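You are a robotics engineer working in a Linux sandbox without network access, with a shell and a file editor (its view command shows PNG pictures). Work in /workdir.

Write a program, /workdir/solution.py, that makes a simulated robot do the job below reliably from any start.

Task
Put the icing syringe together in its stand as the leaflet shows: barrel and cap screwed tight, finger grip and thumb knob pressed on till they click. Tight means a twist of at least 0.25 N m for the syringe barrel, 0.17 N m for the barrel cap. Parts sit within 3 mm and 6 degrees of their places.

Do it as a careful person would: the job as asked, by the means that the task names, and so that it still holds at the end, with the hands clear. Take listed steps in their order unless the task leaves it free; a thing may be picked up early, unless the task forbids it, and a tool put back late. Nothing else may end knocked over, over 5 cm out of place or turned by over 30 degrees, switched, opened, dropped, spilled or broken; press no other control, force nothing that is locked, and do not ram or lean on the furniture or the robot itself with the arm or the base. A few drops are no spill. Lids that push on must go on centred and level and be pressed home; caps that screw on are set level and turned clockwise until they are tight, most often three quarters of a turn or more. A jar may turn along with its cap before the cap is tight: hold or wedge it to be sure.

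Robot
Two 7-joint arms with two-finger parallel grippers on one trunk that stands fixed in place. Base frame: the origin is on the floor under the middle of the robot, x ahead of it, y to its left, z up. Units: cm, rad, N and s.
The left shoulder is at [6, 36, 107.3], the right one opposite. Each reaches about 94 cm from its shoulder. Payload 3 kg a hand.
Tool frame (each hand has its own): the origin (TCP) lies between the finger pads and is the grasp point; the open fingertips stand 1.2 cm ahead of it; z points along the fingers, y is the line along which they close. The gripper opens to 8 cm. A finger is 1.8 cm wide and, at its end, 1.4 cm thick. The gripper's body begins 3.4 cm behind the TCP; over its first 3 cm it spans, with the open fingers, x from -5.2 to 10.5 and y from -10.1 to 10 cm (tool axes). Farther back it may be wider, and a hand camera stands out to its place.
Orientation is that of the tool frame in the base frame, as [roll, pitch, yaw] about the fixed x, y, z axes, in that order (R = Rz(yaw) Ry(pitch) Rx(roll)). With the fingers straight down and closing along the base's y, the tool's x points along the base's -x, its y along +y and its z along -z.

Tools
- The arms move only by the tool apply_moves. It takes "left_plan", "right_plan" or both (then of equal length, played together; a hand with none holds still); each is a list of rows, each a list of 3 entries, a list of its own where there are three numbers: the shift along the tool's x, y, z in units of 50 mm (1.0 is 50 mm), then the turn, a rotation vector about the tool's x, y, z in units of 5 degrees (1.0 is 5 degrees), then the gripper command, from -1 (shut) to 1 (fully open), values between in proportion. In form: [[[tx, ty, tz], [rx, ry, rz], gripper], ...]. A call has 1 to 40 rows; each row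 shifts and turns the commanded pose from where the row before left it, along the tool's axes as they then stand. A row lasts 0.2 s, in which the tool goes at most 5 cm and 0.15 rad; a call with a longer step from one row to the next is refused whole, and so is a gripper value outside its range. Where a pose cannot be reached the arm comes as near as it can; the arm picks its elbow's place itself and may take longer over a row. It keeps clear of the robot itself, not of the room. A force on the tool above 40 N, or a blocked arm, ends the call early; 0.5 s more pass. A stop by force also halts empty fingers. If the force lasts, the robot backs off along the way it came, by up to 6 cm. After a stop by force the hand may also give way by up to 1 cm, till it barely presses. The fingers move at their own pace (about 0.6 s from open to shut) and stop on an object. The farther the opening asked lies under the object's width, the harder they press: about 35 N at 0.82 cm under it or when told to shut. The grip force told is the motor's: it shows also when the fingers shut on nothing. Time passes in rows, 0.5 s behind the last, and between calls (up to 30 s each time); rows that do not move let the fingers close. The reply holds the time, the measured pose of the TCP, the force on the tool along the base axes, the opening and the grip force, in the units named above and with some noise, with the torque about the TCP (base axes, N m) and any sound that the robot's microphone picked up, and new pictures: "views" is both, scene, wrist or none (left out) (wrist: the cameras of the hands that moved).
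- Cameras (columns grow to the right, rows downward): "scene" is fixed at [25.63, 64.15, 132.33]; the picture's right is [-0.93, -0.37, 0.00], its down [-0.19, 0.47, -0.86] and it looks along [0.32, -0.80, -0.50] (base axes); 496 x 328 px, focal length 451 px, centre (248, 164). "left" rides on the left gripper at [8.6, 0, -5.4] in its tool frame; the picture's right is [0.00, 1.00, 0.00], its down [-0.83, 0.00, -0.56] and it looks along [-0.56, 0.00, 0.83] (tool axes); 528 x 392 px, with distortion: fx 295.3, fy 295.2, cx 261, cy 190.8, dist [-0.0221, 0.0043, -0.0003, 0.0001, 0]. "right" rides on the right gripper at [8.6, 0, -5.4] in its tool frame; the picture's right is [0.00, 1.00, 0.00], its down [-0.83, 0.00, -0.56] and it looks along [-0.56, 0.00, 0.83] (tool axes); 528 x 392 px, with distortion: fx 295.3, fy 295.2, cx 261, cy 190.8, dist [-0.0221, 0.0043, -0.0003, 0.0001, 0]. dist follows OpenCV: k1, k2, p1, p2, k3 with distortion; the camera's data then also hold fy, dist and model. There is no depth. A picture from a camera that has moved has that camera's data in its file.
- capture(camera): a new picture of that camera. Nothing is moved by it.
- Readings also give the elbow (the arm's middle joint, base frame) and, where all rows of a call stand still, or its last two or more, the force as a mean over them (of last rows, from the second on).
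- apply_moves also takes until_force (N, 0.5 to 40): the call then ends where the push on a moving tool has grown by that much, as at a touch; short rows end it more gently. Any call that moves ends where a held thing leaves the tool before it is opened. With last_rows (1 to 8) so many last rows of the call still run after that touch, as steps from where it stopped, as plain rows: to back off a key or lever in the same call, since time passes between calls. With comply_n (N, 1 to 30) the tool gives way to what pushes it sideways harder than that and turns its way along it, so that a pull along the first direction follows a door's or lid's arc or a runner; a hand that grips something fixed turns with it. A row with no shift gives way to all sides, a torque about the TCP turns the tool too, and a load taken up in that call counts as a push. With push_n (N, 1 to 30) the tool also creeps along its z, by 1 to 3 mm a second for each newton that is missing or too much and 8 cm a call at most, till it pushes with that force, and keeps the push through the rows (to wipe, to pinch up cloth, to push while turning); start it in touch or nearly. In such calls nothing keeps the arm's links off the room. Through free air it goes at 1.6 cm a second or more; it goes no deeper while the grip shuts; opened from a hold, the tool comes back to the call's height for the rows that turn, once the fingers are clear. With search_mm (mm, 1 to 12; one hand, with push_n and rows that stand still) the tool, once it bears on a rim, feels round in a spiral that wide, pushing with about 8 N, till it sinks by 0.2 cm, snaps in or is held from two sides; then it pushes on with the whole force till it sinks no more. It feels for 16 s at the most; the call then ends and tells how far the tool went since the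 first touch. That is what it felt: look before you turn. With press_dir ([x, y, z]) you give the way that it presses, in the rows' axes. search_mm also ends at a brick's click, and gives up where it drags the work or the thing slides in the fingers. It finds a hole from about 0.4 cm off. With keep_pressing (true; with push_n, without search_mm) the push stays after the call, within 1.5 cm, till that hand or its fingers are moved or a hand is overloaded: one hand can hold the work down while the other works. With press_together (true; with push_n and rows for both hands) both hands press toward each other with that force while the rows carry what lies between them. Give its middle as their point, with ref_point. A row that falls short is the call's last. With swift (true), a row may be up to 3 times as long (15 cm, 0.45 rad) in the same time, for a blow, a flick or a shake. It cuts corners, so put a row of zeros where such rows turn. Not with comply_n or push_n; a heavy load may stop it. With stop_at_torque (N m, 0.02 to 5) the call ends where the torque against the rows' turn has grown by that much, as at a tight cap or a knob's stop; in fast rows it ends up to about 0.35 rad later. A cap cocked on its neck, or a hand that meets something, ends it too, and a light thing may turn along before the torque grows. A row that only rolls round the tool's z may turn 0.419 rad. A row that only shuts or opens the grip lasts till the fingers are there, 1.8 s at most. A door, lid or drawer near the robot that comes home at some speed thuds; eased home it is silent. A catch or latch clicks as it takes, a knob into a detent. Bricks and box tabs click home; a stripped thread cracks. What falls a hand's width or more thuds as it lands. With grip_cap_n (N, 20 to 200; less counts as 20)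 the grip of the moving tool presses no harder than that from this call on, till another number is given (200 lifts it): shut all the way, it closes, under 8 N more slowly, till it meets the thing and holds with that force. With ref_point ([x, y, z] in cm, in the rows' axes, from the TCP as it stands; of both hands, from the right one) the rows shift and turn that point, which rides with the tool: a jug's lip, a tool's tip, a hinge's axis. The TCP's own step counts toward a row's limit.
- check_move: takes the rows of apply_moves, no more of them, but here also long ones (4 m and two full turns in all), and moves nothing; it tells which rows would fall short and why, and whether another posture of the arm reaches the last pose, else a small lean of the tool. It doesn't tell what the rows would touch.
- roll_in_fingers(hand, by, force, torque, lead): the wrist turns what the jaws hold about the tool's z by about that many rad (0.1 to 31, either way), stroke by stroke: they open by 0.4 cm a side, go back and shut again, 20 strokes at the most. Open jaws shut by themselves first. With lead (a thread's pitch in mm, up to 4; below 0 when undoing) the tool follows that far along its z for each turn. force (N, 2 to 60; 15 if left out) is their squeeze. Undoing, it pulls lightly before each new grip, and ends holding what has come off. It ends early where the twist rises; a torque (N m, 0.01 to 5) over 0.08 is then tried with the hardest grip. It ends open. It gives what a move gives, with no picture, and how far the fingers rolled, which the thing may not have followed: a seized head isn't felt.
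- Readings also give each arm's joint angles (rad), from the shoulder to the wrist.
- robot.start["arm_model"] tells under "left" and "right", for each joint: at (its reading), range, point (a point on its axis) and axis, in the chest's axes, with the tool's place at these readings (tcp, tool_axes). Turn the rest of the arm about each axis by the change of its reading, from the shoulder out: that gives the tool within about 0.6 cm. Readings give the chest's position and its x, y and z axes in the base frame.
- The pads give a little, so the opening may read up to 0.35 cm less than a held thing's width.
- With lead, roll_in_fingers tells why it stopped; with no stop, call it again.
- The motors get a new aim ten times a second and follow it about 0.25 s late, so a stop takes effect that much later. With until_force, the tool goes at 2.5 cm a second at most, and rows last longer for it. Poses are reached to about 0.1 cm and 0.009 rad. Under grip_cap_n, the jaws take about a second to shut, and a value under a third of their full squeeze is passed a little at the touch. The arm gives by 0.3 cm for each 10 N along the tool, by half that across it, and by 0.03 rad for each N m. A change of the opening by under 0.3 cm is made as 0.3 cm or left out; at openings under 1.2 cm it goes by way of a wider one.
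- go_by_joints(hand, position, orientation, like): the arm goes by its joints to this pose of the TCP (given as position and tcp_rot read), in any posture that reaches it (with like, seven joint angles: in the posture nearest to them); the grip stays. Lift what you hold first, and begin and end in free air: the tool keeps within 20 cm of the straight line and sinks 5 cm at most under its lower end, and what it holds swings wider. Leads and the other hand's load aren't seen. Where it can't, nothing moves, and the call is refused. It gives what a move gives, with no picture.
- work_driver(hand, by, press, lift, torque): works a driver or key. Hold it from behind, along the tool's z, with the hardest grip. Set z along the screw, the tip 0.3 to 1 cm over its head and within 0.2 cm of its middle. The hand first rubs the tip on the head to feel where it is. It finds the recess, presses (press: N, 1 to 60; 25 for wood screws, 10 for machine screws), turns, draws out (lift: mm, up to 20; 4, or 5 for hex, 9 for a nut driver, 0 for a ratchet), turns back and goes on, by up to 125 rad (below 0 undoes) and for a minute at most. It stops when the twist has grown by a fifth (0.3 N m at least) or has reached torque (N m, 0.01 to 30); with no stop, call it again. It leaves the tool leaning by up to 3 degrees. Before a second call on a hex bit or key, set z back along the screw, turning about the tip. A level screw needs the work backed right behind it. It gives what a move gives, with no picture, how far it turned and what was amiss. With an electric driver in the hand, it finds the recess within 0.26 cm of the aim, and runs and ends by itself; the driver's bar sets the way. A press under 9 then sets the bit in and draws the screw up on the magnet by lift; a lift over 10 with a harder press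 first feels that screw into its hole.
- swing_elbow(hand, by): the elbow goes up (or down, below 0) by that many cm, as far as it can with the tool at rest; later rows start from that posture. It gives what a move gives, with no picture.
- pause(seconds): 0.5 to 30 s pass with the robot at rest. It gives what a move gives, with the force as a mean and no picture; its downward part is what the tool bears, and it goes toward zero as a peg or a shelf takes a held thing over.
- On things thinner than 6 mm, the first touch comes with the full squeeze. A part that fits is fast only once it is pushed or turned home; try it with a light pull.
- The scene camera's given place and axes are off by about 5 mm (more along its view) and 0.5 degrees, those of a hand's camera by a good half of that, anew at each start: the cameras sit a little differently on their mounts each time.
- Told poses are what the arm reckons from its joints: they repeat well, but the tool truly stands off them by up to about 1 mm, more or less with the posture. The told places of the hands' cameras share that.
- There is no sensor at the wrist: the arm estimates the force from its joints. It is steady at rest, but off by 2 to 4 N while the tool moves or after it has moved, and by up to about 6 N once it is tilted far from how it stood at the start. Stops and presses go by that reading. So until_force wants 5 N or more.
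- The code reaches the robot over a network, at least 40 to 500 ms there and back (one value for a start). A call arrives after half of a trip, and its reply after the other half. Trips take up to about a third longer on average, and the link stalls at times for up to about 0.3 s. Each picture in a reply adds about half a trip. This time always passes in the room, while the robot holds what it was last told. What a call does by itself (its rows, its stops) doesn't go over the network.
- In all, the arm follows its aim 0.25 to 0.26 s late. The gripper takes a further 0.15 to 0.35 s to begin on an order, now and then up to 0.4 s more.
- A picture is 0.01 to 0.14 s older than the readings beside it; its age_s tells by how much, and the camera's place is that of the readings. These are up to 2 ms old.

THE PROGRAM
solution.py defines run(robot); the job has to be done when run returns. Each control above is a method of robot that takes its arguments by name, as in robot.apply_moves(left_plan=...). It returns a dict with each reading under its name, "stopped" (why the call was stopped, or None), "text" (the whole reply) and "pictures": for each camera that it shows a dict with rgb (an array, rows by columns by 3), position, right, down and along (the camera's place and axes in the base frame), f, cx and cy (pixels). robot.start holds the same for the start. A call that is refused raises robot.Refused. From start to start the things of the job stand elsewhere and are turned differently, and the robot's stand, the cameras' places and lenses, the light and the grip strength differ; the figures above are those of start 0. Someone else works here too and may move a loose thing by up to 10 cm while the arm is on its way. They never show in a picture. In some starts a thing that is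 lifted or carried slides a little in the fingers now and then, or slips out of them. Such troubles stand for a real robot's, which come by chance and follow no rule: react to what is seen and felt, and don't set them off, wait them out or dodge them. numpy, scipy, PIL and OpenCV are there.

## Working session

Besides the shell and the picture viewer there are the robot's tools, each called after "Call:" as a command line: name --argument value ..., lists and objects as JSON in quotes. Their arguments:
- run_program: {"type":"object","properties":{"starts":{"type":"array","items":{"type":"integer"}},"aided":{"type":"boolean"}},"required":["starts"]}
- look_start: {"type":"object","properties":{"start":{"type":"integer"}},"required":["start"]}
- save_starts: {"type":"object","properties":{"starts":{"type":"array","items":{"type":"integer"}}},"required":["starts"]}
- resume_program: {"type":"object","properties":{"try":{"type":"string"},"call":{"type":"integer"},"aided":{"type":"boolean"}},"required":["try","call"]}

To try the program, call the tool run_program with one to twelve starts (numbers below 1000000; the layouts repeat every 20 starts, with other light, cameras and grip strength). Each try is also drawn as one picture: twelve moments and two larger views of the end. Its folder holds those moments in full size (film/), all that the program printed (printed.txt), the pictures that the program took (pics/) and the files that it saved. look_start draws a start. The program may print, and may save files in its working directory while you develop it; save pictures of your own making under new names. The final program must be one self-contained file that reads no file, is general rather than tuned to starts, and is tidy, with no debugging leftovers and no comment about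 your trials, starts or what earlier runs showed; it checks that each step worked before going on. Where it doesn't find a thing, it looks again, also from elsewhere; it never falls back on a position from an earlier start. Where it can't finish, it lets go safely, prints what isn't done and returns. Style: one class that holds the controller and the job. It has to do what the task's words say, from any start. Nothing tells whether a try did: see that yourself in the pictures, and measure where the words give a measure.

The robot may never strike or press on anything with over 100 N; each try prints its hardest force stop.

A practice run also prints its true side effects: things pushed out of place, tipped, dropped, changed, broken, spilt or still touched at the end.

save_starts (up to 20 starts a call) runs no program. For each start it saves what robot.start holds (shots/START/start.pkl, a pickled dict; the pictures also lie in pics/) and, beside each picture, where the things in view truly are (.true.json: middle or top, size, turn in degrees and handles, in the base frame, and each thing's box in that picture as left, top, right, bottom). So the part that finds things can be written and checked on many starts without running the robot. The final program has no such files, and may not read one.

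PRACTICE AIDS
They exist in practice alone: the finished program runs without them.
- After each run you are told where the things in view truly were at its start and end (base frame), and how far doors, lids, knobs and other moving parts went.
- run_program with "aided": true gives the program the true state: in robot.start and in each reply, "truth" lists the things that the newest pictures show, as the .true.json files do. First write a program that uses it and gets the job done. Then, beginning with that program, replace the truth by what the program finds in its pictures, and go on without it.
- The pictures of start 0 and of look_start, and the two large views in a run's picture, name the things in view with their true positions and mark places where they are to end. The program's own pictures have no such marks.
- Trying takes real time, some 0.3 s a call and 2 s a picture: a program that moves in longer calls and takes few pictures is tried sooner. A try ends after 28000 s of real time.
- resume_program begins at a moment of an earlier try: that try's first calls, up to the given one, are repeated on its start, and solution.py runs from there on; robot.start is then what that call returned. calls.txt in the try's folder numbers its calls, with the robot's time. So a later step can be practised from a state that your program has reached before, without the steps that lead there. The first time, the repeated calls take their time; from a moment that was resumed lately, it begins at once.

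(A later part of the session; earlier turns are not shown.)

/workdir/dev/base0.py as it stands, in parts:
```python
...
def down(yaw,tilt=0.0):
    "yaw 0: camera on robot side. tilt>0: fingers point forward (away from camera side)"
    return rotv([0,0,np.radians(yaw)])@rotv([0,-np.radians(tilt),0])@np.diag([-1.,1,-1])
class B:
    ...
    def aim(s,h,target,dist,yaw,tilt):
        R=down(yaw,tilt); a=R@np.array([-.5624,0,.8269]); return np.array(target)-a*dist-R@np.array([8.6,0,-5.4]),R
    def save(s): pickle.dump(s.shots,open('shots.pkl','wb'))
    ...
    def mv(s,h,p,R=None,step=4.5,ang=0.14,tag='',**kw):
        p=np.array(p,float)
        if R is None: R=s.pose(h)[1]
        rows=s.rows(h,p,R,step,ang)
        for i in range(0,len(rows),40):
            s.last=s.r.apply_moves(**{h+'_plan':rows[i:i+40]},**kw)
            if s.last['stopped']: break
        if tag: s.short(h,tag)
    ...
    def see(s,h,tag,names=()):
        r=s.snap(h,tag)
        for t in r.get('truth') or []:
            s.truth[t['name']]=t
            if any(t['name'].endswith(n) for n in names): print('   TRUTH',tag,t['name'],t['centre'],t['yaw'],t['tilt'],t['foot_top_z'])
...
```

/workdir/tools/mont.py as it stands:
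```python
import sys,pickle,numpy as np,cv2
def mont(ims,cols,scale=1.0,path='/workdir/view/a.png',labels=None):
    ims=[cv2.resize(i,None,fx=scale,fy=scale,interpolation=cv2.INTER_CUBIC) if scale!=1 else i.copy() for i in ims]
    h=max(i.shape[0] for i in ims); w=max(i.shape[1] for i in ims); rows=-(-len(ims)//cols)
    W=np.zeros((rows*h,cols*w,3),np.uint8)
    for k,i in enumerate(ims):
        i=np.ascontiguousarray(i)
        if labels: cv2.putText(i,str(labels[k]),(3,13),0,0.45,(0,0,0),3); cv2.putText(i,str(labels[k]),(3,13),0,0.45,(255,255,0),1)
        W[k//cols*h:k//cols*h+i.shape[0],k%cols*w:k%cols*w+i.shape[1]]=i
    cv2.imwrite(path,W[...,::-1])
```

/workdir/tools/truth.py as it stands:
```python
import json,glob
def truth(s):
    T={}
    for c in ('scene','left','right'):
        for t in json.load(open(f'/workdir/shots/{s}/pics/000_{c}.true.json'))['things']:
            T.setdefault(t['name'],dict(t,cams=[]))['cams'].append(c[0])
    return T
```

View /workdir/view/a.png

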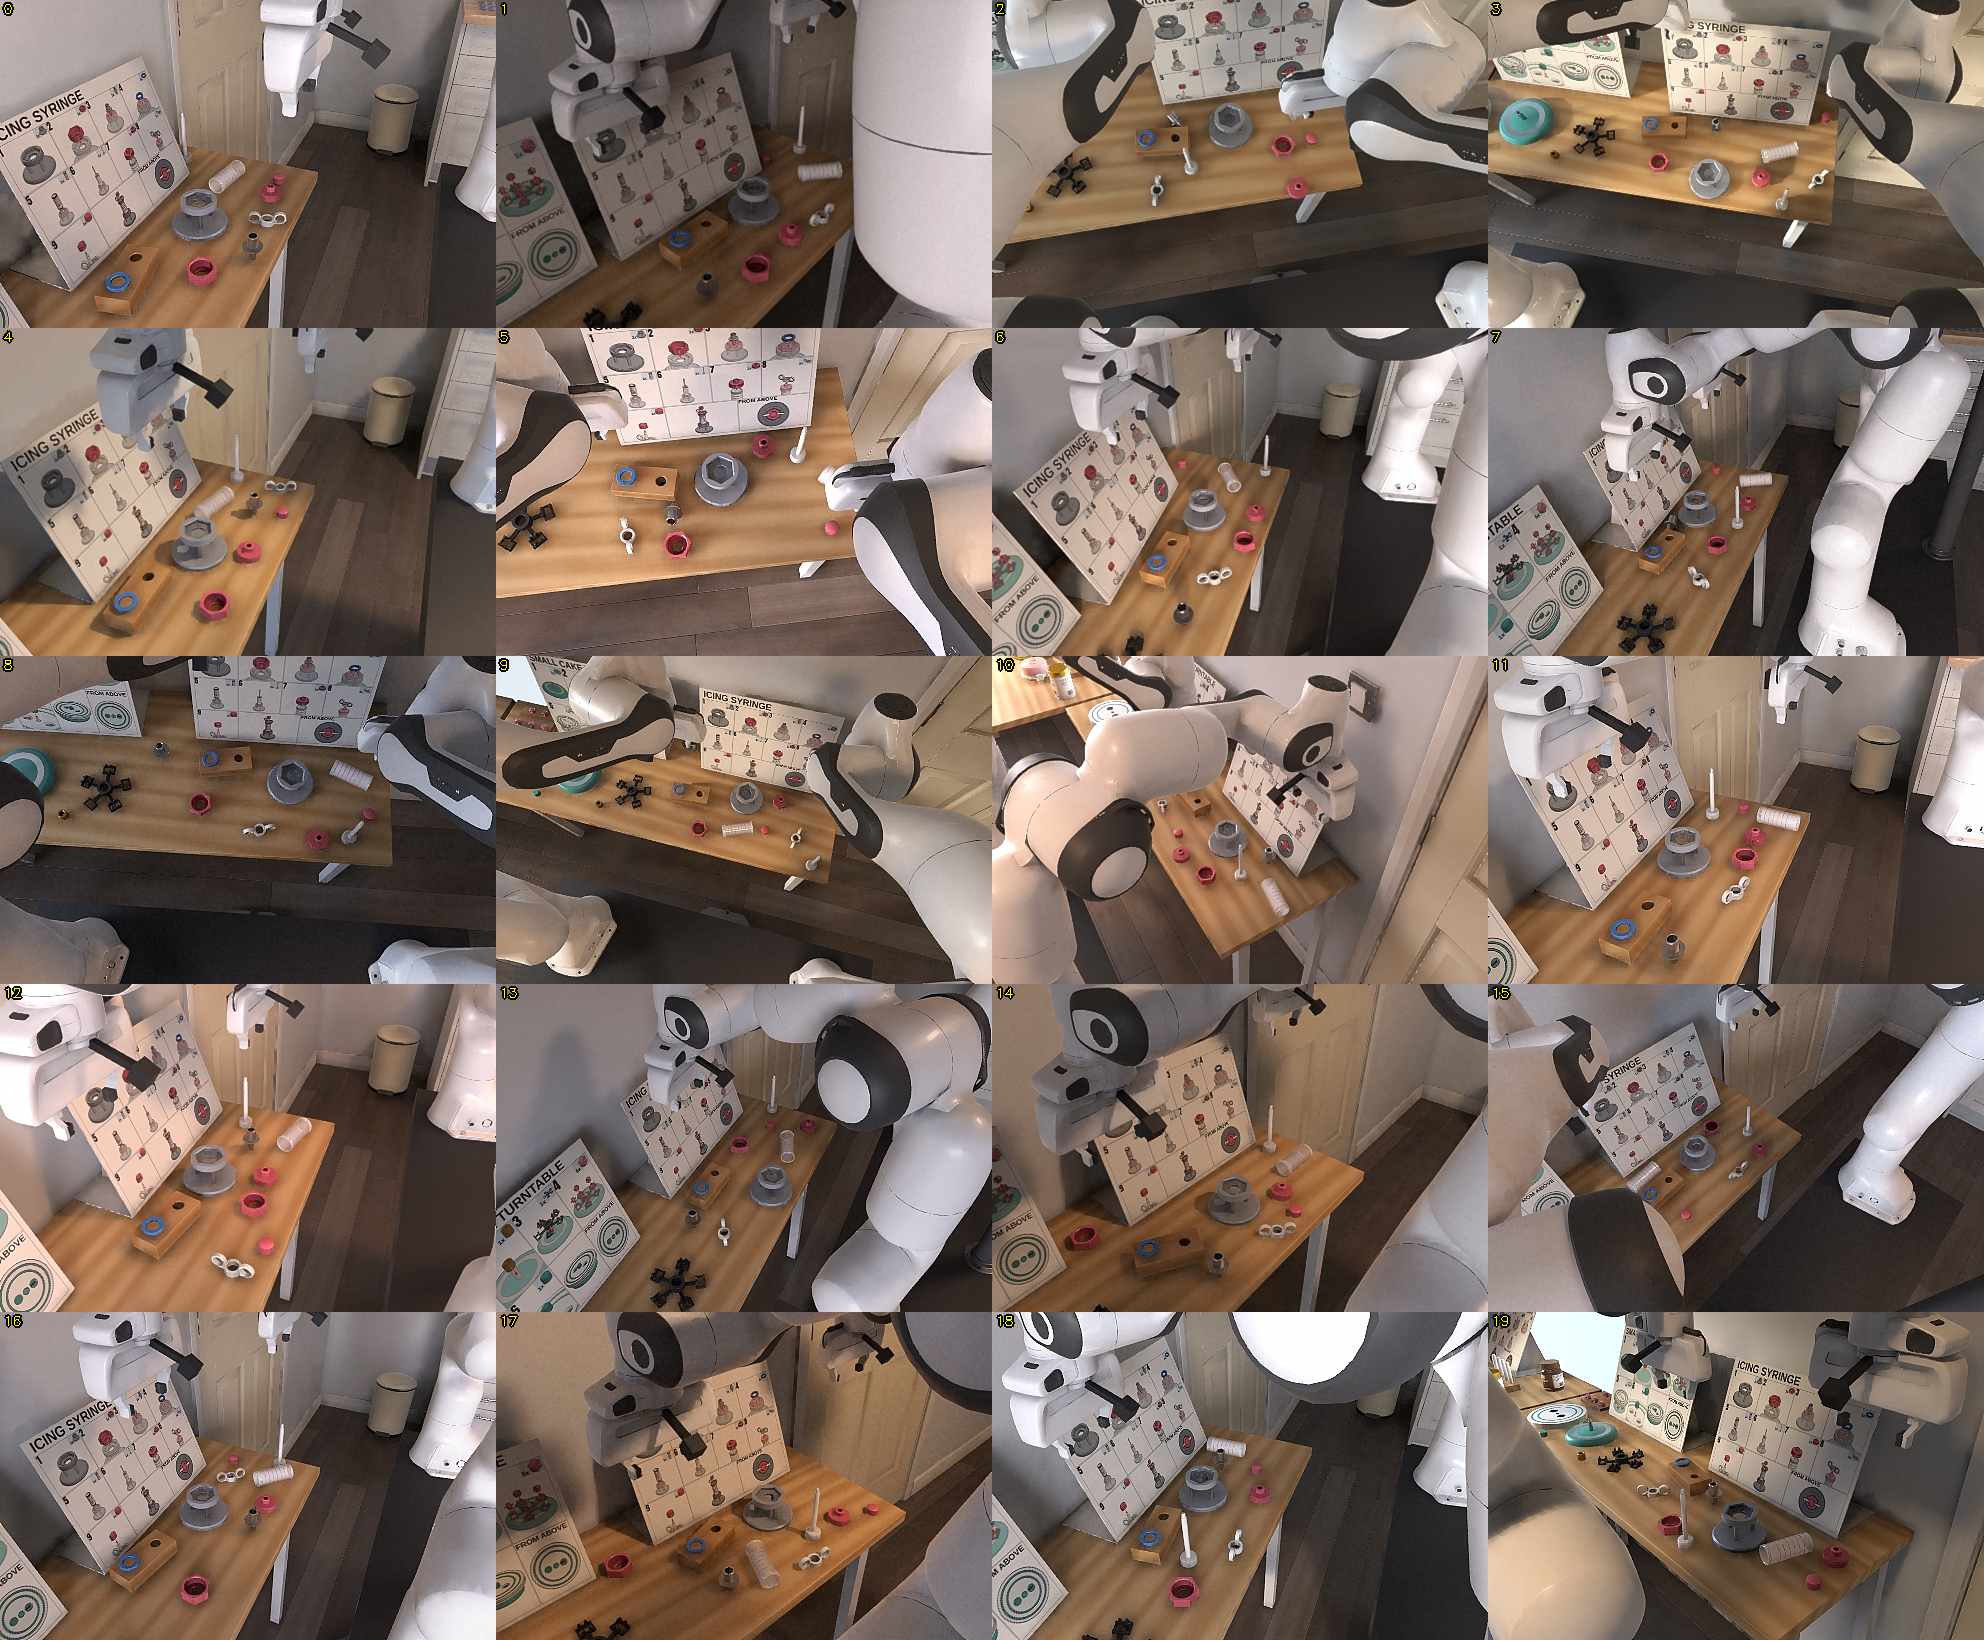

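```bash
cd /workdir; cat > /tmp/m.py <<'E'
import sys,pickle,numpy as np,cv2; sys.path[:0]=['/workdir/tools']
from mont import mont
from truth import truth
T=truth(4)
for k,t in T.items(): print(k,{a:b for a,b in t.items() if a not in('box','name')})
ims=[]
for s in range(20):
    T=truth(s); im=np.full((330,500,3),255,np.uint8); k=5
    uv=lambda p:(int((60-p[1])*k),int((95-p[0])*k))
    for n,t in T.items():
        if 'size' not in t or t['centre'][2]>100 or t['centre'][2]<70: continue
        c=np.array(t['centre'][:2]); a=np.radians(t.get('yaw',0)); sz=t['size']
        if t.get('tilt')==90: sz=[10,4]
        d=np.array([np.cos(a),np.sin(a)]); e=np.array([-d[1],d[0]])
        col={'syringe barrel':(0,150,0),'star nozzle':(0,0,255),'syringe plunger':(255,0,255)}.get(n,(0,0,0))
        cv2.polylines(im,[np.array([uv(c+d*i*sz[0]/2+e*j*sz[1]/2) for i,j in((1,1),(1,-1),(-1,-1),(-1,1))])],True,col)
        if n=='syringe barrel': cv2.circle(im,uv(c+d*5),4,col,-1)
        cv2.putText(im,n.split()[-1][:4],uv(c),0,0.35,col)
    ims.append(im)
    print(s,[(n[:9],t['centre'],t['yaw']) for n,t in T.items() if 'leaflet' in n],T.get('star nozzle',{}).get('tilt'))
mont(ims,4,labels=list(range(20)))
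E
python /tmp/m.py
```

```text
syringe stand {'centre': [61.6, 9.2, 77.2], 'size': [11.6, 11.6, 6.5], 'yaw': -90.0, 'tilt': 0, 'foot_top_z': [74.0, 80.5], 'cams': ['s', 'l', 'r']}
nozzle ring {'centre': [52.2, 21.2, 75.1], 'size': [5.0, 5.8, 2.1], 'yaw': -169.0, 'tilt': 0, 'foot_top_z': [74.0, 76.1], 'cams': ['s', 'l', 'r']}
star nozzle {'centre': [55.3, -6.4, 76.8], 'size': [3.9, 3.9, 5.7], 'yaw': -63.0, 'tilt': 0, 'foot_top_z': [74.0, 79.7], 'cams': ['s', 'l', 'r']}
silicone seal {'centre': [65.6, 28.6, 78.4], 'size': [4.0, 4.0, 0.6], 'yaw': -89.0, 'tilt': 0, 'foot_top_z': [78.1, 78.7], 'cams': ['s', 'l', 'r']}
syringe plunger {'centre': [64.5, -17.8, 80.7], 'size': [3.3, 3.3, 13.5], 'yaw': 51.0, 'tilt': 0, 'foot_top_z': [74.0, 87.5], 'cams': ['s', 'l', 'r']}
syringe barrel {'centre': [64.5, -4.4, 76.0], 'size': [4.0, 4.0, 10.0], 'yaw': 75.0, 'tilt': 90, 'foot_top_z': [74.0, 78.0], 'cams': ['s', 'l', 'r']}
barrel cap {'centre': [51.6, 6.3, 75.4], 'size': [5.0, 5.0, 2.8], 'yaw': -90.0, 'tilt': 0, 'foot_top_z': [74.0, 76.8], 'cams': ['s', 'l', 'r']}
finger grip {'centre': [52.6, -17.6, 75.3], 'size': [7.9, 3.0, 2.7], 'yaw': -159.0, 'tilt': 0, 'foot_top_z': [74.0, 76.7], 'cams': ['s', 'l', 'r']}
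thumb knob {'centre': [49.1, -8.6, 74.9], 'size': [2.8, 2.8, 1.8], 'yaw': -93.0, 'tilt': 0, 'foot_top_z': [74.0, 75.8], 'cams': ['s', 'l', 'r']}
syringe leaflet {'centre': [80.0, 7.5, 88.3], 'size': [42.0, 14.5, 28.7], 'yaw': -91.0, 'tilt': 0, 'foot_top_z': [74.0, 102.7], 'cams': ['s', 'l', 'r']}
nozzle holder {'centre': [65.6, 25.0, 76.2], 'size': [13.0, 6.0, 4.4], 'yaw': -89.0, 'tilt': 0, 'foot_top_z': [74.0, 78.4], 'cams': ['s', 'l', 'r']}
0 [] 0
1 [('syringe l', [69.2, 6.6, 88.3], -91.0), ('turntable', [71.9, 52.5, 88.3], -90.0)] 0
2 [('syringe l', [71.5, 6.9, 88.3], -90.0), ('turntable', [71.9, 67.5, 88.3], -90.0)] 63
3 [('syringe l', [70.0, -2.8, 88.3], -88.0), ('turntable', [71.9, 52.5, 88.3], -90.0)] 0
4 [('syringe l', [80.0, 7.5, 88.3], -91.0)] 0
5 [('syringe l', [81.9, -8.0, 88.3], -90.0), ('turntable', [81.8, 47.5, 88.3], -90.0)] 63
6 [('syringe l', [69.9, 7.3, 88.3], -84.0)] 0
7 [('syringe l', [65.7, 5.6, 88.3], -91.0), ('turntable', [66.8, 62.5, 88.3], -90.0)] 63
8 [('syringe l', [67.3, -3.9, 88.3], -90.0)] 0
9 [('syringe l', [71.9, -3.0, 88.3], -90.0)] 0
10 [('syringe l', [76.9, 2.0, 88.3], -90.0), ('turntable', [76.8, 57.5, 88.3], -90.0)] 0
11 [('syringe l', [77.0, 0.9, 88.3], -90.0), ('turntable', [76.8, 57.5, 88.3], -90.0)] 0
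12 [('syringe l', [71.6, 3.3, 88.3], -91.0), ('turntable', [71.8, 62.5, 88.3], -90.0)] 0
13 [('syringe l', [66.7, -3.2, 88.3], -91.0)] 0
14 [('syringe l', [70.9, 10.5, 88.3], -91.0), ('turntable', [71.9, 67.5, 88.3], -90.0)] 0
15 [('syringe l', [66.9, -8.0, 88.3], -90.0), ('turntable', [66.8, 47.5, 88.3], -90.0)] None
16 [('syringe l', [71.5, 15.9, 88.3], -90.0)] 0
17 [('syringe l', [71.9, 12.0, 88.3], -90.0), ('turntable', [71.8, 67.5, 88.3], -90.0)] 0
18 [('syringe l', [75.8, -8.3, 88.3], -90.0), ('turntable', [76.8, 47.5, 88.3], -90.0)] 0
19 [('syringe l', [71.4, -7.4, 88.3], -90.0)] 0
```

View /workdir/view/a.png

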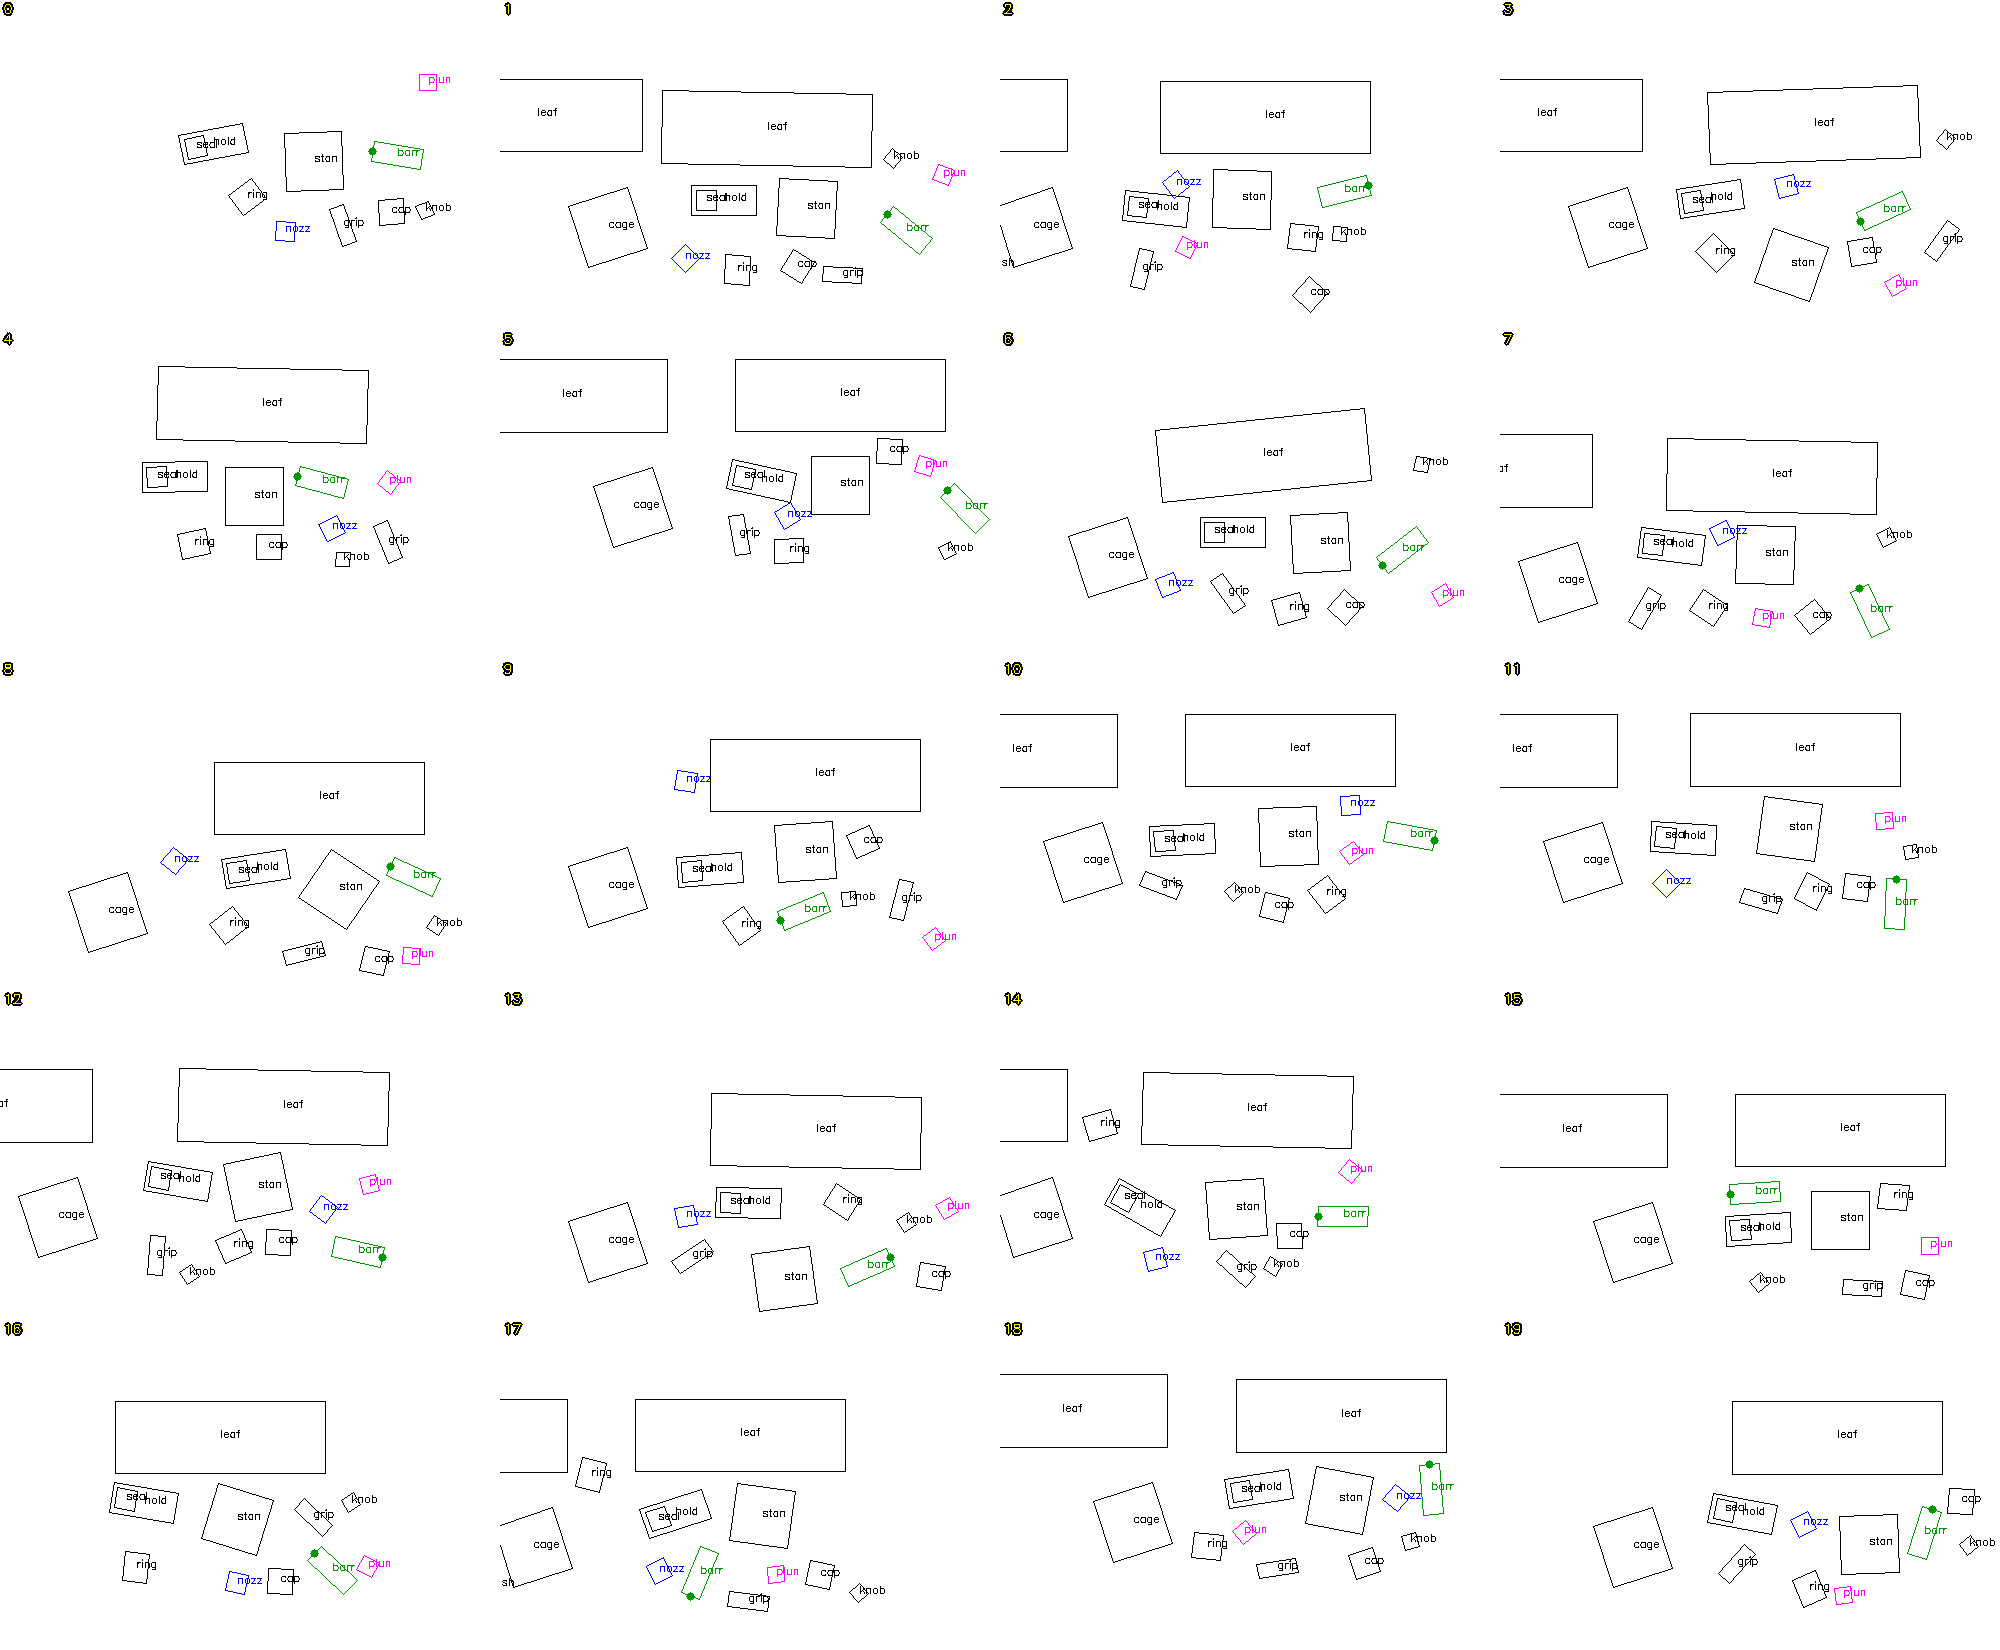

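```bash
cd /workdir; cat > dev/x4.py <<'E'
def run(robot):
    b=B(robot)
    for h in ('left','right'):
        b.shots.append(dict(tag='start',cam=h,pic=robot.start['pictures'][h],truth=robot.start.get('truth'),rd={k:v for k,v in robot.start.items() if k!='pictures'}))
    b.mv('left',[36,44,108],down(-40))
    for h,sg,ys in (('right',1,(-28,-11,6)),('left',-1,(42,25,8))):
        R=down(90*sg,-22)
        for y in ys:
            b.mv(h,np.array([53,y,110])-R@np.array([8.6,0,-5.4]),R,tag='survey'); b.see(h,'survey'); print(b.last[h+'_joint angles'])
        S=np.array(b.truth['syringe stand']['centre'])
        for yaw,tilt,dist in ((90*sg,0,22),(0,0,24),(-60*sg,-15,24)):
            p,R=b.aim(h,S+[0,0,2],dist,yaw,tilt)
            b.mv(h,p,R,tag='calib'); b.see(h,'calib'); print(b.last[h+'_joint angles'])
        b.mv(h,[p[0]-3,p[1],105]); b.mv(h,[36,-44*sg,108],down(40*sg),tag='park')
    b.save()
E
cat dev/base0.py dev/x4.py > solution.py; python - <<'E'
import pickle,numpy as np
for s in range(20):
    st=pickle.load(open(f'/workdir/shots/{s}/start.pkl','rb')); print(s,st['left_position'],st['right_position'],st['chest position'],np.round(st['pictures']['left']['f'],1),np.round(st['pictures']['right']['f'],1), st['pictures']['left']['rgb'].shape)
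print(st['arm_model']['right'])
E
```

```text
0 [40.57, 6.17, 109.55] [49.42, -29.19, 105.82] [-0.01, -0.0, 107.31] 295.3 295.3 (392, 528, 3)
1 [62.68, 22.21, 99.45] [62.59, -28.87, 105.83] [-0.02, -0.01, 107.33] 295.3 295.3 (392, 528, 3)
2 [54.86, 33.84, 105.49] [40.68, -5.49, 106.61] [-0.01, -0.01, 107.29] 295.3 295.3 (392, 528, 3)
3 [65.98, 18.8, 103.84] [53.08, -32.75, 104.95] [0.0, 0.0, 107.3] 295.3 295.3 (392, 528, 3)
4 [60.41, 17.93, 108.16] [48.34, -24.44, 105.74] [0.02, -0.02, 107.3] 295.3 295.3 (392, 528, 3)
5 [63.52, 14.29, 102.0] [45.82, -30.65, 108.65] [-0.01, 0.0, 107.29] 295.3 295.3 (392, 528, 3)
6 [59.57, 10.43, 107.77] [52.93, -39.71, 104.0] [-0.01, 0.0, 107.3] 295.3 295.3 (392, 528, 3)
7 [50.09, 30.33, 105.38] [53.79, -15.96, 101.18] [-0.0, -0.02, 107.29] 295.3 295.3 (392, 528, 3)
8 [64.06, 11.22, 104.51] [45.54, -27.22, 99.66] [-0.0, -0.01, 107.28] 295.3 295.3 (392, 528, 3)
9 [52.34, 18.12, 109.18] [54.23, -25.88, 103.25] [0.0, -0.01, 107.31] 295.3 295.3 (392, 528, 3)
10 [58.8, 23.96, 99.05] [65.32, -24.32, 109.4] [0.0, 0.02, 107.31] 295.3 295.3 (392, 528, 3)
11 [63.85, 23.59, 105.04] [47.06, -23.67, 101.59] [-0.0, -0.0, 107.3] 295.3 295.3 (392, 528, 3)
12 [58.62, 34.64, 106.23] [54.02, -12.94, 98.9] [0.01, -0.01, 107.29] 295.3 295.3 (392, 528, 3)
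13 [53.56, 14.25, 108.61] [47.64, -37.49, 107.58] [0.02, -0.0, 107.3] 295.3 295.3 (392, 528, 3)
14 [52.12, 38.27, 105.16] [63.69, -20.31, 103.7] [-0.01, -0.01, 107.3] 295.3 295.3 (392, 528, 3)
15 [56.0, 18.78, 108.35] [55.93, -37.09, 106.38] [-0.01, 0.0, 107.31] 295.3 295.3 (392, 528, 3)
16 [56.91, 24.58, 109.5] [49.64, -19.42, 106.57] [0.0, 0.01, 107.3] 295.3 295.3 (392, 528, 3)
17 [50.91, 35.58, 105.35] [59.92, -21.91, 100.25] [-0.0, -0.01, 107.32] 295.3 295.3 (392, 528, 3)
18 [67.17, 14.31, 102.74] [46.15, -32.45, 99.22] [-0.0, 0.0, 107.3] 295.3 295.3 (392, 528, 3)
19 [48.36, 3.81, 102.64] [47.85, -41.65, 108.38] [-0.02, 0.0, 107.31] 295.3 295.3 (392, 528, 3)
{'at': [-0.13265, -0.39095, -0.00192, 2.44608, -0.00087, 1.08629, -0.13474], 'range': [[-2.86234, 2.86234], [-1.72788, 1.72788], [-2.86234, 2.86234], [0.10472, 3.03687], [-2.86234, 2.86234], [-0.57596, 3.12414], [-3.64774, 2.07694]], 'point': [[6.0, -36.0, 0.0], [6.0, -36.0, 0.0], [-5.93, -34.41, 29.22], [1.62, -35.43, 32.36], [39.11, -40.49, 21.78], [39.11, -40.49, 21.78], [47.83, -41.67, 11.08]], 'axis': [[0.0, 0.0, 1.0], [0.1323, 0.9912, 0.0], [-0.3777, 0.0504, 0.9246], [0.134, 0.991, 0.0007], [0.877, -0.1183, -0.4657], [0.1337, 0.991, 0.0], [0.0, 0.0, -1.0]], 'slides': [False, False, False, False, False, False, False], 'tcp': [47.83, -41.67, 1.08], 'tool_axes': [[-1.0, -0.0006, 0.0], [-0.0006, 1.0, 0.0], [0.0, 0.0, -1.0]]}
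```

Call:
run_program --starts '[0,1,2,3,4,5,6,7,8,9]' --aided true

```text
start 0: the program ran to its end; ended at 42 s after 29 calls; force stops 0; side effects: none; picture: runs/010_start0/film.png
truly, at the start (base frame, cm): syringe stand middle [62.7, -2.8, 77.2], turned -88.0 degrees; nozzle ring middle [55.6, 10.5, 75.1], turned 36.0 degrees; star nozzle middle [48.7, 2.9, 76.8], turned 87.0 degrees; silicone seal middle [65.5, 20.8, 78.4], turned -79.0 degrees; syringe plunger middle [78.5, -25.6, 80.7], turned -179.0 degrees; syringe barrel middle [63.9, -19.5, 76.0], turned 81.0 degrees; barrel cap middle [52.6, -18.3, 75.4], turned 94.0 degrees; finger grip middle [49.9, -8.6, 75.3], turned -160.0 degrees; thumb knob middle [52.9, -25.0, 74.9], turned -157.0 degrees; nozzle holder middle [66.2, 17.3, 76.2], turned -79.0 degrees
truly, at the end (base frame, cm): syringe stand middle [62.7, -2.8, 77.2], turned -88.0 degrees; nozzle ring middle [55.6, 10.5, 75.1], turned 36.0 degrees; star nozzle middle [48.7, 2.9, 76.8], turned 87.0 degrees; silicone seal middle [65.5, 20.8, 78.4], turned -79.0 degrees; syringe plunger middle [78.5, -25.6, 80.7], turned -179.0 degrees; syringe barrel middle [63.9, -19.5, 76.0], turned 81.0 degrees; barrel cap middle [52.6, -18.3, 75.4], turned 94.0 degrees; finger grip middle [49.9, -8.6, 75.3], turned -160.0 degrees; thumb knob middle [52.9, -25.0, 74.9], turned -157.0 degrees; roller cage middle [59.5, 38.4, 74.9], turned -72.0 degrees; centre knob middle [50.5, 70.5, 74.7], turned -90.0 degrees
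survey t 5.4 [ 52.99 -22.05 101.77] tilt [-0.384 -0.002 -0.   ] F [0.5, 1.2, -1.1] M [-0.19, 0.03, 0.05] op 8.0 0.1  []
[0.23, -0.024, 0.173, 2.234, -0.389, 1.119, -0.963]
survey t 7.0 [ 53.06  -5.02 101.68] tilt [-0.386 -0.003 -0.001] F [0.1, 0.2, -0.9] M [-0.17, 0.16, 0.05] op 8.0 0.1  []
[0.394, 0.246, 0.305, 1.876, -0.379, 1.307, -0.716]
survey t 8.6 [ 53.02  11.93 101.99] tilt [-0.382  0.005  0.001] F [0.2, -0.3, 0.8] M [0.05, -0.05, 0.04] op 8.0 0.0  []
[0.637, 0.665, 0.342, 1.234, -0.426, 1.6, -0.565]
calib t 11.4 [62.71 -6.5  91.85] tilt [ 0.    -0.002  0.   ] F [1.1, -0.4, -0.8] M [-0.02, 0.1, 0.15] op 8.0 0.1  []
[0.161, 0.473, 0.349, 1.855, -0.211, 0.846, -0.958]
calib t 15.4 [57.83 -2.85 93.71] tilt [0.002 0.005 0.   ] F [1.0, 1.0, 0.3] M [0.09, 0.14, -0.07] op 8.0 0.1  []
[0.436, 0.36, 0.141, 1.948, -0.061, 0.841, 0.611]
calib t 17.8 [62.18 -1.98 94.35] tilt [0.223 0.124 0.   ] F [-0.3, -0.7, 1.2] M [0.09, 0.03, -0.14] op 8.0 0.0  []
[0.433, 0.469, 0.065, 1.761, 0.281, 0.937, 1.368]
park t 23.1 [ 36.08 -43.97 108.07] tilt [ 0.005  0.004 -0.   ] F [1.7, 1.6, 0.4] M [-0.15, 0.22, 0.08] op 8.0 0.1  []
survey t 25.2 [ 53.15  36.06 101.78] tilt [ 0.386 -0.002  0.   ] F [-0.6, 0.4, 3.0] M [-0.03, 0.1, 0.22] op 8.0 0.1  []
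[0.639, -0.147, -0.51, 2.367, -0.536, 1.028, -1.124]
survey t 26.8 [ 52.89  19.04 101.78] tilt [ 0.389 -0.002  0.001] F [-1.1, 0.9, 1.4] M [-0.12, 0.04, 0.16] op 8.0 0.2  []
[0.773, 0.012, -0.312, 2.185, -0.379, 1.152, -0.913]
survey t 29.1 [ 53.08   2.18 101.96] tilt [ 0.381  0.002 -0.   ] F [0.9, -1.2, 1.9] M [0.27, -0.01, 0.0] op 8.0 0.0  []
[0.942, 0.293, -0.255, 1.803, -0.223, 1.309, -0.794]
calib t 30.7 [62.66  0.86 91.94] tilt [ 0.     0.006 -0.   ] F [-0.8, -1.8, 3.1] M [0.24, -0.25, 0.14] op 8.0 0.1  []
[0.702, 0.532, -0.168, 1.728, 0.113, 0.897, -1.087]
calib t 34.6 [57.77 -2.83 93.62] tilt [-0.002 -0.004  0.   ] F [0.6, -1.2, 1.5] M [0.3, 0.0, 0.03] op 8.0 0.1  []
[1.021, 0.478, -0.419, 1.813, 0.241, 0.897, 0.492]
calib t 37.0 [62.24 -3.64 94.41] tilt [-0.229  0.132  0.   ] F [0.1, -2.2, 1.4] M [0.4, -0.13, -0.01] op 8.0 0.1  []
[0.941, 0.609, -0.473, 1.602, 0.611, 1.066, 1.272]
park t 41.6 [ 36.02  43.95 107.85] tilt [-0.003 -0.001  0.   ] F [0.8, -2.7, 3.1] M [0.43, -0.09, 0.05] op 8.0 0.1  []

start 1: the program ran to its end; ended at 45 s after 29 calls; force stops 0; side effects: none; picture: runs/010_start1/film.png
truly, at the start (base frame, cm): syringe stand middle [53.3, -1.4, 77.2], turned -93.0 degrees; nozzle ring middle [41.0, 12.5, 75.1], turned -93.0 degrees; star nozzle middle [43.3, 22.9, 76.8], turned -137.0 degrees; silicone seal middle [54.9, 18.8, 78.4], turned -90.0 degrees; syringe plunger middle [60.0, -28.7, 80.7], turned 160.0 degrees; syringe barrel middle [48.9, -21.3, 76.0], turned 50.0 degrees; barrel cap middle [41.7, 0.5, 75.4], turned 58.0 degrees; finger grip middle [40.0, -8.5, 75.3], turned 86.0 degrees; thumb knob middle [63.3, -18.6, 74.9], turned -132.0 degrees; syringe leaflet middle [69.2, 6.6, 88.3], turned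 -91.0 degrees; nozzle holder middle [54.9, 15.2, 76.2], turned -90.0 degrees; roller cage middle [49.5, 38.4, 74.9], turned -72.0 degrees; turntable leaflet middle [71.9, 52.5, 88.3], turned -90.0 degrees
truly, at the end (base frame, cm): syringe stand middle [53.3, -1.4, 77.2], turned -93.0 degrees; nozzle ring middle [41.0, 12.5, 75.1], turned -93.0 degrees; star nozzle middle [43.3, 22.9, 76.8], turned -137.0 degrees; silicone seal middle [54.9, 18.8, 78.4], turned -90.0 degrees; syringe plunger middle [60.0, -28.7, 80.7], turned 160.0 degrees; syringe barrel middle [48.9, -21.3, 76.0], turned 50.0 degrees; barrel cap middle [41.7, 0.5, 75.4], turned 58.0 degrees; finger grip middle [40.0, -8.5, 75.3], turned 86.0 degrees; thumb knob middle [63.3, -18.6, 74.9], turned -132.0 degrees; bronze bush middle [42.0, 47.5, 74.9], turned -90.0 degrees; roller cage middle [49.5, 38.4, 74.9], turned -72.0 degrees; turntable foot middle [51.5, 60.0, 77.1], turned -90.0 degrees; turntable leaflet middle [71.9, 52.5, 88.3], turned -90.0 degrees
survey t 5.5 [ 53.   -22.06 101.83] tilt [-0.384 -0.001 -0.   ] F [0.9, -0.4, 0.2] M [0.02, 0.13, 0.1] op 8.0 0.1  []
[0.213, -0.026, 0.19, 2.232, -0.386, 1.121, -0.967]
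survey t 7.6 [ 52.96  -4.96 101.77] tilt [-0.388  0.002  0.   ] F [-0.6, -1.7, 1.4] M [0.16, 0.03, 0.13] op 8.0 0.0  []
[0.382, 0.248, 0.323, 1.873, -0.382, 1.314, -0.716]
survey t 10.0 [ 53.02  11.86 101.8 ] tilt [-0.382 -0.001 -0.   ] F [0.2, -0.8, 1.2] M [0.01, 0.09, 0.03] op 8.0 0.0  []
[0.625, 0.661, 0.356, 1.248, -0.436, 1.592, -0.56]
calib t 12.3 [53.28 -5.13 91.97] tilt [ 0.004 -0.002  0.   ] F [0.3, -1.2, 0.8] M [0.13, 0.11, 0.02] op 8.0 0.0  []
[0.188, 0.276, 0.394, 2.157, -0.154, 0.731, -0.892]
calib t 16.0 [48.51 -1.41 93.62] tilt [-0.004  0.003 -0.   ] F [1.0, -2.1, 0.3] M [0.25, 0.08, -0.11] op 8.0 0.1  []
[0.426, 0.19, 0.258, 2.206, -0.072, 0.757, 0.744]
calib t 18.9 [52.8  -0.53 94.43] tilt [ 0.232  0.136 -0.   ] F [-1.0, -2.0, -0.5] M [0.02, -0.08, -0.02] op 8.0 0.0  []
[0.403, 0.274, 0.197, 2.072, 0.3, 0.806, 1.429]
park t 24.4 [ 35.99 -43.99 108.07] tilt [-0.003 -0.005  0.   ] F [0.5, -0.2, 0.1] M [-0.01, 0.23, 0.02] op 8.0 0.0  []
survey t 26.6 [ 53.03  36.06 101.82] tilt [ 0.382  0.003 -0.001] F [-2.6, 0.6, -1.1] M [-0.1, 0.0, 0.06] op 8.0 0.0  []
[0.187, -0.131, -0.068, 2.372, -0.466, 1.004, -1.178]
survey t 28.7 [ 53.02  19.01 101.75] tilt [0.382 0.001 0.   ] F [-0.6, 0.1, -1.0] M [-0.09, -0.03, 0.0] op 8.0 0.1  []
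[0.344, 0.016, 0.115, 2.182, -0.377, 1.15, -0.916]
survey t 30.8 [ 53.     2.09 101.65] tilt [ 0.388  0.002 -0.   ] F [-3.6, -0.7, -1.7] M [0.11, -0.33, -0.03] op 8.0 0.1  []
[0.501, 0.302, 0.239, 1.792, -0.361, 1.344, -0.695]
calib t 32.7 [53.29  2.4  92.08] tilt [ 0.001 -0.     0.   ] F [-2.7, -0.8, -2.0] M [0.14, -0.16, 0.05] op 8.0 0.0  []
[0.353, 0.302, 0.272, 2.096, -0.119, 0.759, -0.88]
calib t 36.4 [48.38 -1.48 93.61] tilt [-0.002 -0.005  0.   ] F [-0.6, -0.2, -0.2] M [-0.06, -0.12, 0.26] op 8.0 0.0  []
[0.599, 0.227, 0.127, 2.152, -0.045, 0.759, 0.761]
calib t 39.3 [52.83 -2.16 94.4 ] tilt [-0.229  0.134  0.   ] F [-0.8, 0.0, -2.1] M [0.01, -0.01, 0.13] op 8.0 0.0  []
[0.564, 0.312, 0.07, 2.011, 0.333, 0.82, 1.449]
park t 44.7 [ 35.99  43.94 108.04] tilt [-0.004  0.004 -0.   ] F [-0.8, -0.5, -1.6] M [0.18, -0.12, 0.11] op 8.0 0.0  []

start 2: the program ran to its end; ended at 42 s after 29 calls; force stops 0; side effects: none; picture: runs/010_start2/film.png
truly, at the start (base frame, cm): syringe stand middle [55.1, 11.6, 77.2], turned -91.0 degrees; nozzle ring middle [47.5, -0.6, 75.1], turned -7.0 degrees; star nozzle middle [58.1, 24.8, 75.7], turned -52.0 degrees; silicone seal middle [53.6, 32.4, 78.4], turned -96.0 degrees; syringe plunger middle [45.5, 22.7, 80.7], turned 66.0 degrees; syringe barrel middle [56.7, -8.9, 76.0], turned -76.0 degrees; barrel cap middle [36.1, -2.0, 75.4], turned -42.0 degrees; finger grip middle [41.2, 31.6, 75.3], turned -13.0 degrees; thumb knob middle [48.2, -8.0, 74.9], turned -6.0 degrees; nozzle holder middle [53.2, 28.8, 76.2], turned -96.0 degrees; roller cage middle [49.5, 53.4, 74.9], turned -72.0 degrees; syringe leaflet middle [71.5, 6.9, 88.3], turned -90.0 degrees; turntable leaflet middle [71.9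, 67.5, 88.3], turned -90.0 degrees; bronze bush middle [42.0, 62.5, 74.9], turned -90.0 degrees
truly, at the end (base frame, cm): syringe stand middle [55.1, 11.6, 77.2], turned -91.0 degrees; nozzle ring middle [47.5, -0.6, 75.1], turned -7.0 degrees; star nozzle middle [58.1, 24.8, 75.7], turned -52.0 degrees; silicone seal middle [53.6, 32.4, 78.4], turned -96.0 degrees; syringe plunger middle [45.5, 22.7, 80.7], turned 66.0 degrees; syringe barrel middle [56.7, -8.9, 76.0], turned -76.0 degrees; barrel cap middle [36.1, -2.0, 75.4], turned -42.0 degrees; finger grip middle [41.2, 31.6, 75.3], turned -13.0 degrees; thumb knob middle [48.2, -8.0, 74.9], turned -6.0 degrees; roller cage middle [49.5, 53.4, 74.9], turned -72.0 degrees; nozzle holder middle [53.2, 28.8, 76.2], turned -96.0 degrees
survey t 4.7 [ 52.94 -22.03 101.79] tilt [-0.383  0.002  0.001] F [-0.8, -0.3, 0.3] M [0.04, -0.2, 0.11] op 8.0 0.0  []
[0.443, -0.024, -0.038, 2.231, -0.391, 1.126, -0.965]
survey t 6.4 [ 53.03  -5.08 101.75] tilt [-0.391 -0.002 -0.001] F [-0.1, 0.1, 0.0] M [0.0, -0.33, 0.15] op 8.0 0.1  []
[0.583, 0.236, 0.103, 1.88, -0.339, 1.297, -0.744]
survey t 8.1 [ 52.99  11.99 101.89] tilt [-0.379 -0.002 -0.   ] F [-1.3, -0.5, -0.6] M [0.07, -0.22, 0.07] op 8.0 0.1  []
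[0.75, 0.641, 0.173, 1.253, -0.335, 1.564, -0.614]
calib t 9.7 [55.12  7.8  91.96] tilt [-0.002  0.006  0.   ] F [0.4, 0.2, 0.3] M [-0.04, 0.0, 0.2] op 8.0 0.1  []
[0.548, 0.51, 0.202, 1.766, -0.124, 0.883, -0.766]
calib t 13.1 [50.18 11.65 93.69] tilt [ 0.001 -0.004 -0.   ] F [1.0, -0.1, -0.7] M [0.16, -0.09, 0.1] op 8.0 0.1  []
[0.838, 0.449, -0.016, 1.806, 0.005, 0.885, 0.824]
calib t 15.5 [54.6  12.45 94.31] tilt [ 0.227  0.137 -0.001] F [0.3, 0.7, 0.3] M [-0.16, -0.03, 0.25] op 8.0 0.1  []
[0.792, 0.531, -0.072, 1.674, 0.375, 0.923, 1.548]
park t 20.5 [ 36.02 -43.97 107.87] tilt [ 0.003 -0.001 -0.   ] F [1.2, 2.2, -0.1] M [-0.3, 0.08, 0.07] op 8.0 0.1  []
survey t 23.3 [ 52.81  36.13 101.8 ] tilt [ 0.388  0.001 -0.001] F [0.0, 0.3, -0.4] M [-0.29, -0.19, -0.13] op 8.0 0.0  []
[0.23, -0.14, -0.11, 2.381, -0.48, 1.005, -1.173]
survey t 25.8 [ 53.14  19.05 101.66] tilt [ 0.384  0.003 -0.001] F [-0.1, -0.1, 0.3] M [-0.14, -0.1, -0.12] op 8.0 0.0  []
[0.384, 0.019, 0.073, 2.178, -0.375, 1.152, -0.923]
survey t 27.6 [ 53.09   1.99 101.8 ] tilt [ 0.384 -0.002  0.001] F [1.4, 1.1, -0.1] M [-0.33, -0.16, -0.03] op 8.0 0.1  []
[0.536, 0.297, 0.201, 1.792, -0.351, 1.337, -0.703]
calib t 30.1 [55.07 15.18 92.08] tilt [-0.     0.001  0.   ] F [0.8, 2.0, 0.2] M [-0.14, 0.09, 0.07] op 8.0 0.0  []
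[0.262, 0.175, 0.14, 2.274, -0.037, 0.695, -1.141]
calib t 34.2 [50.24 11.75 93.6 ] tilt [ 0. -0. -0.] F [0.4, 0.5, 1.2] M [-0.15, -0.02, 0.02] op 8.0 0.1  []
[0.41, 0.072, 0.091, 2.367, -0.009, 0.703, 0.508]
calib t 36.8 [54.59 10.77 94.41] tilt [-0.228  0.134  0.   ] F [0.1, -0.4, -0.6] M [0.05, -0.05, -0.17] op 8.0 0.1  []
[0.377, 0.187, 0.042, 2.18, 0.346, 0.836, 1.225]
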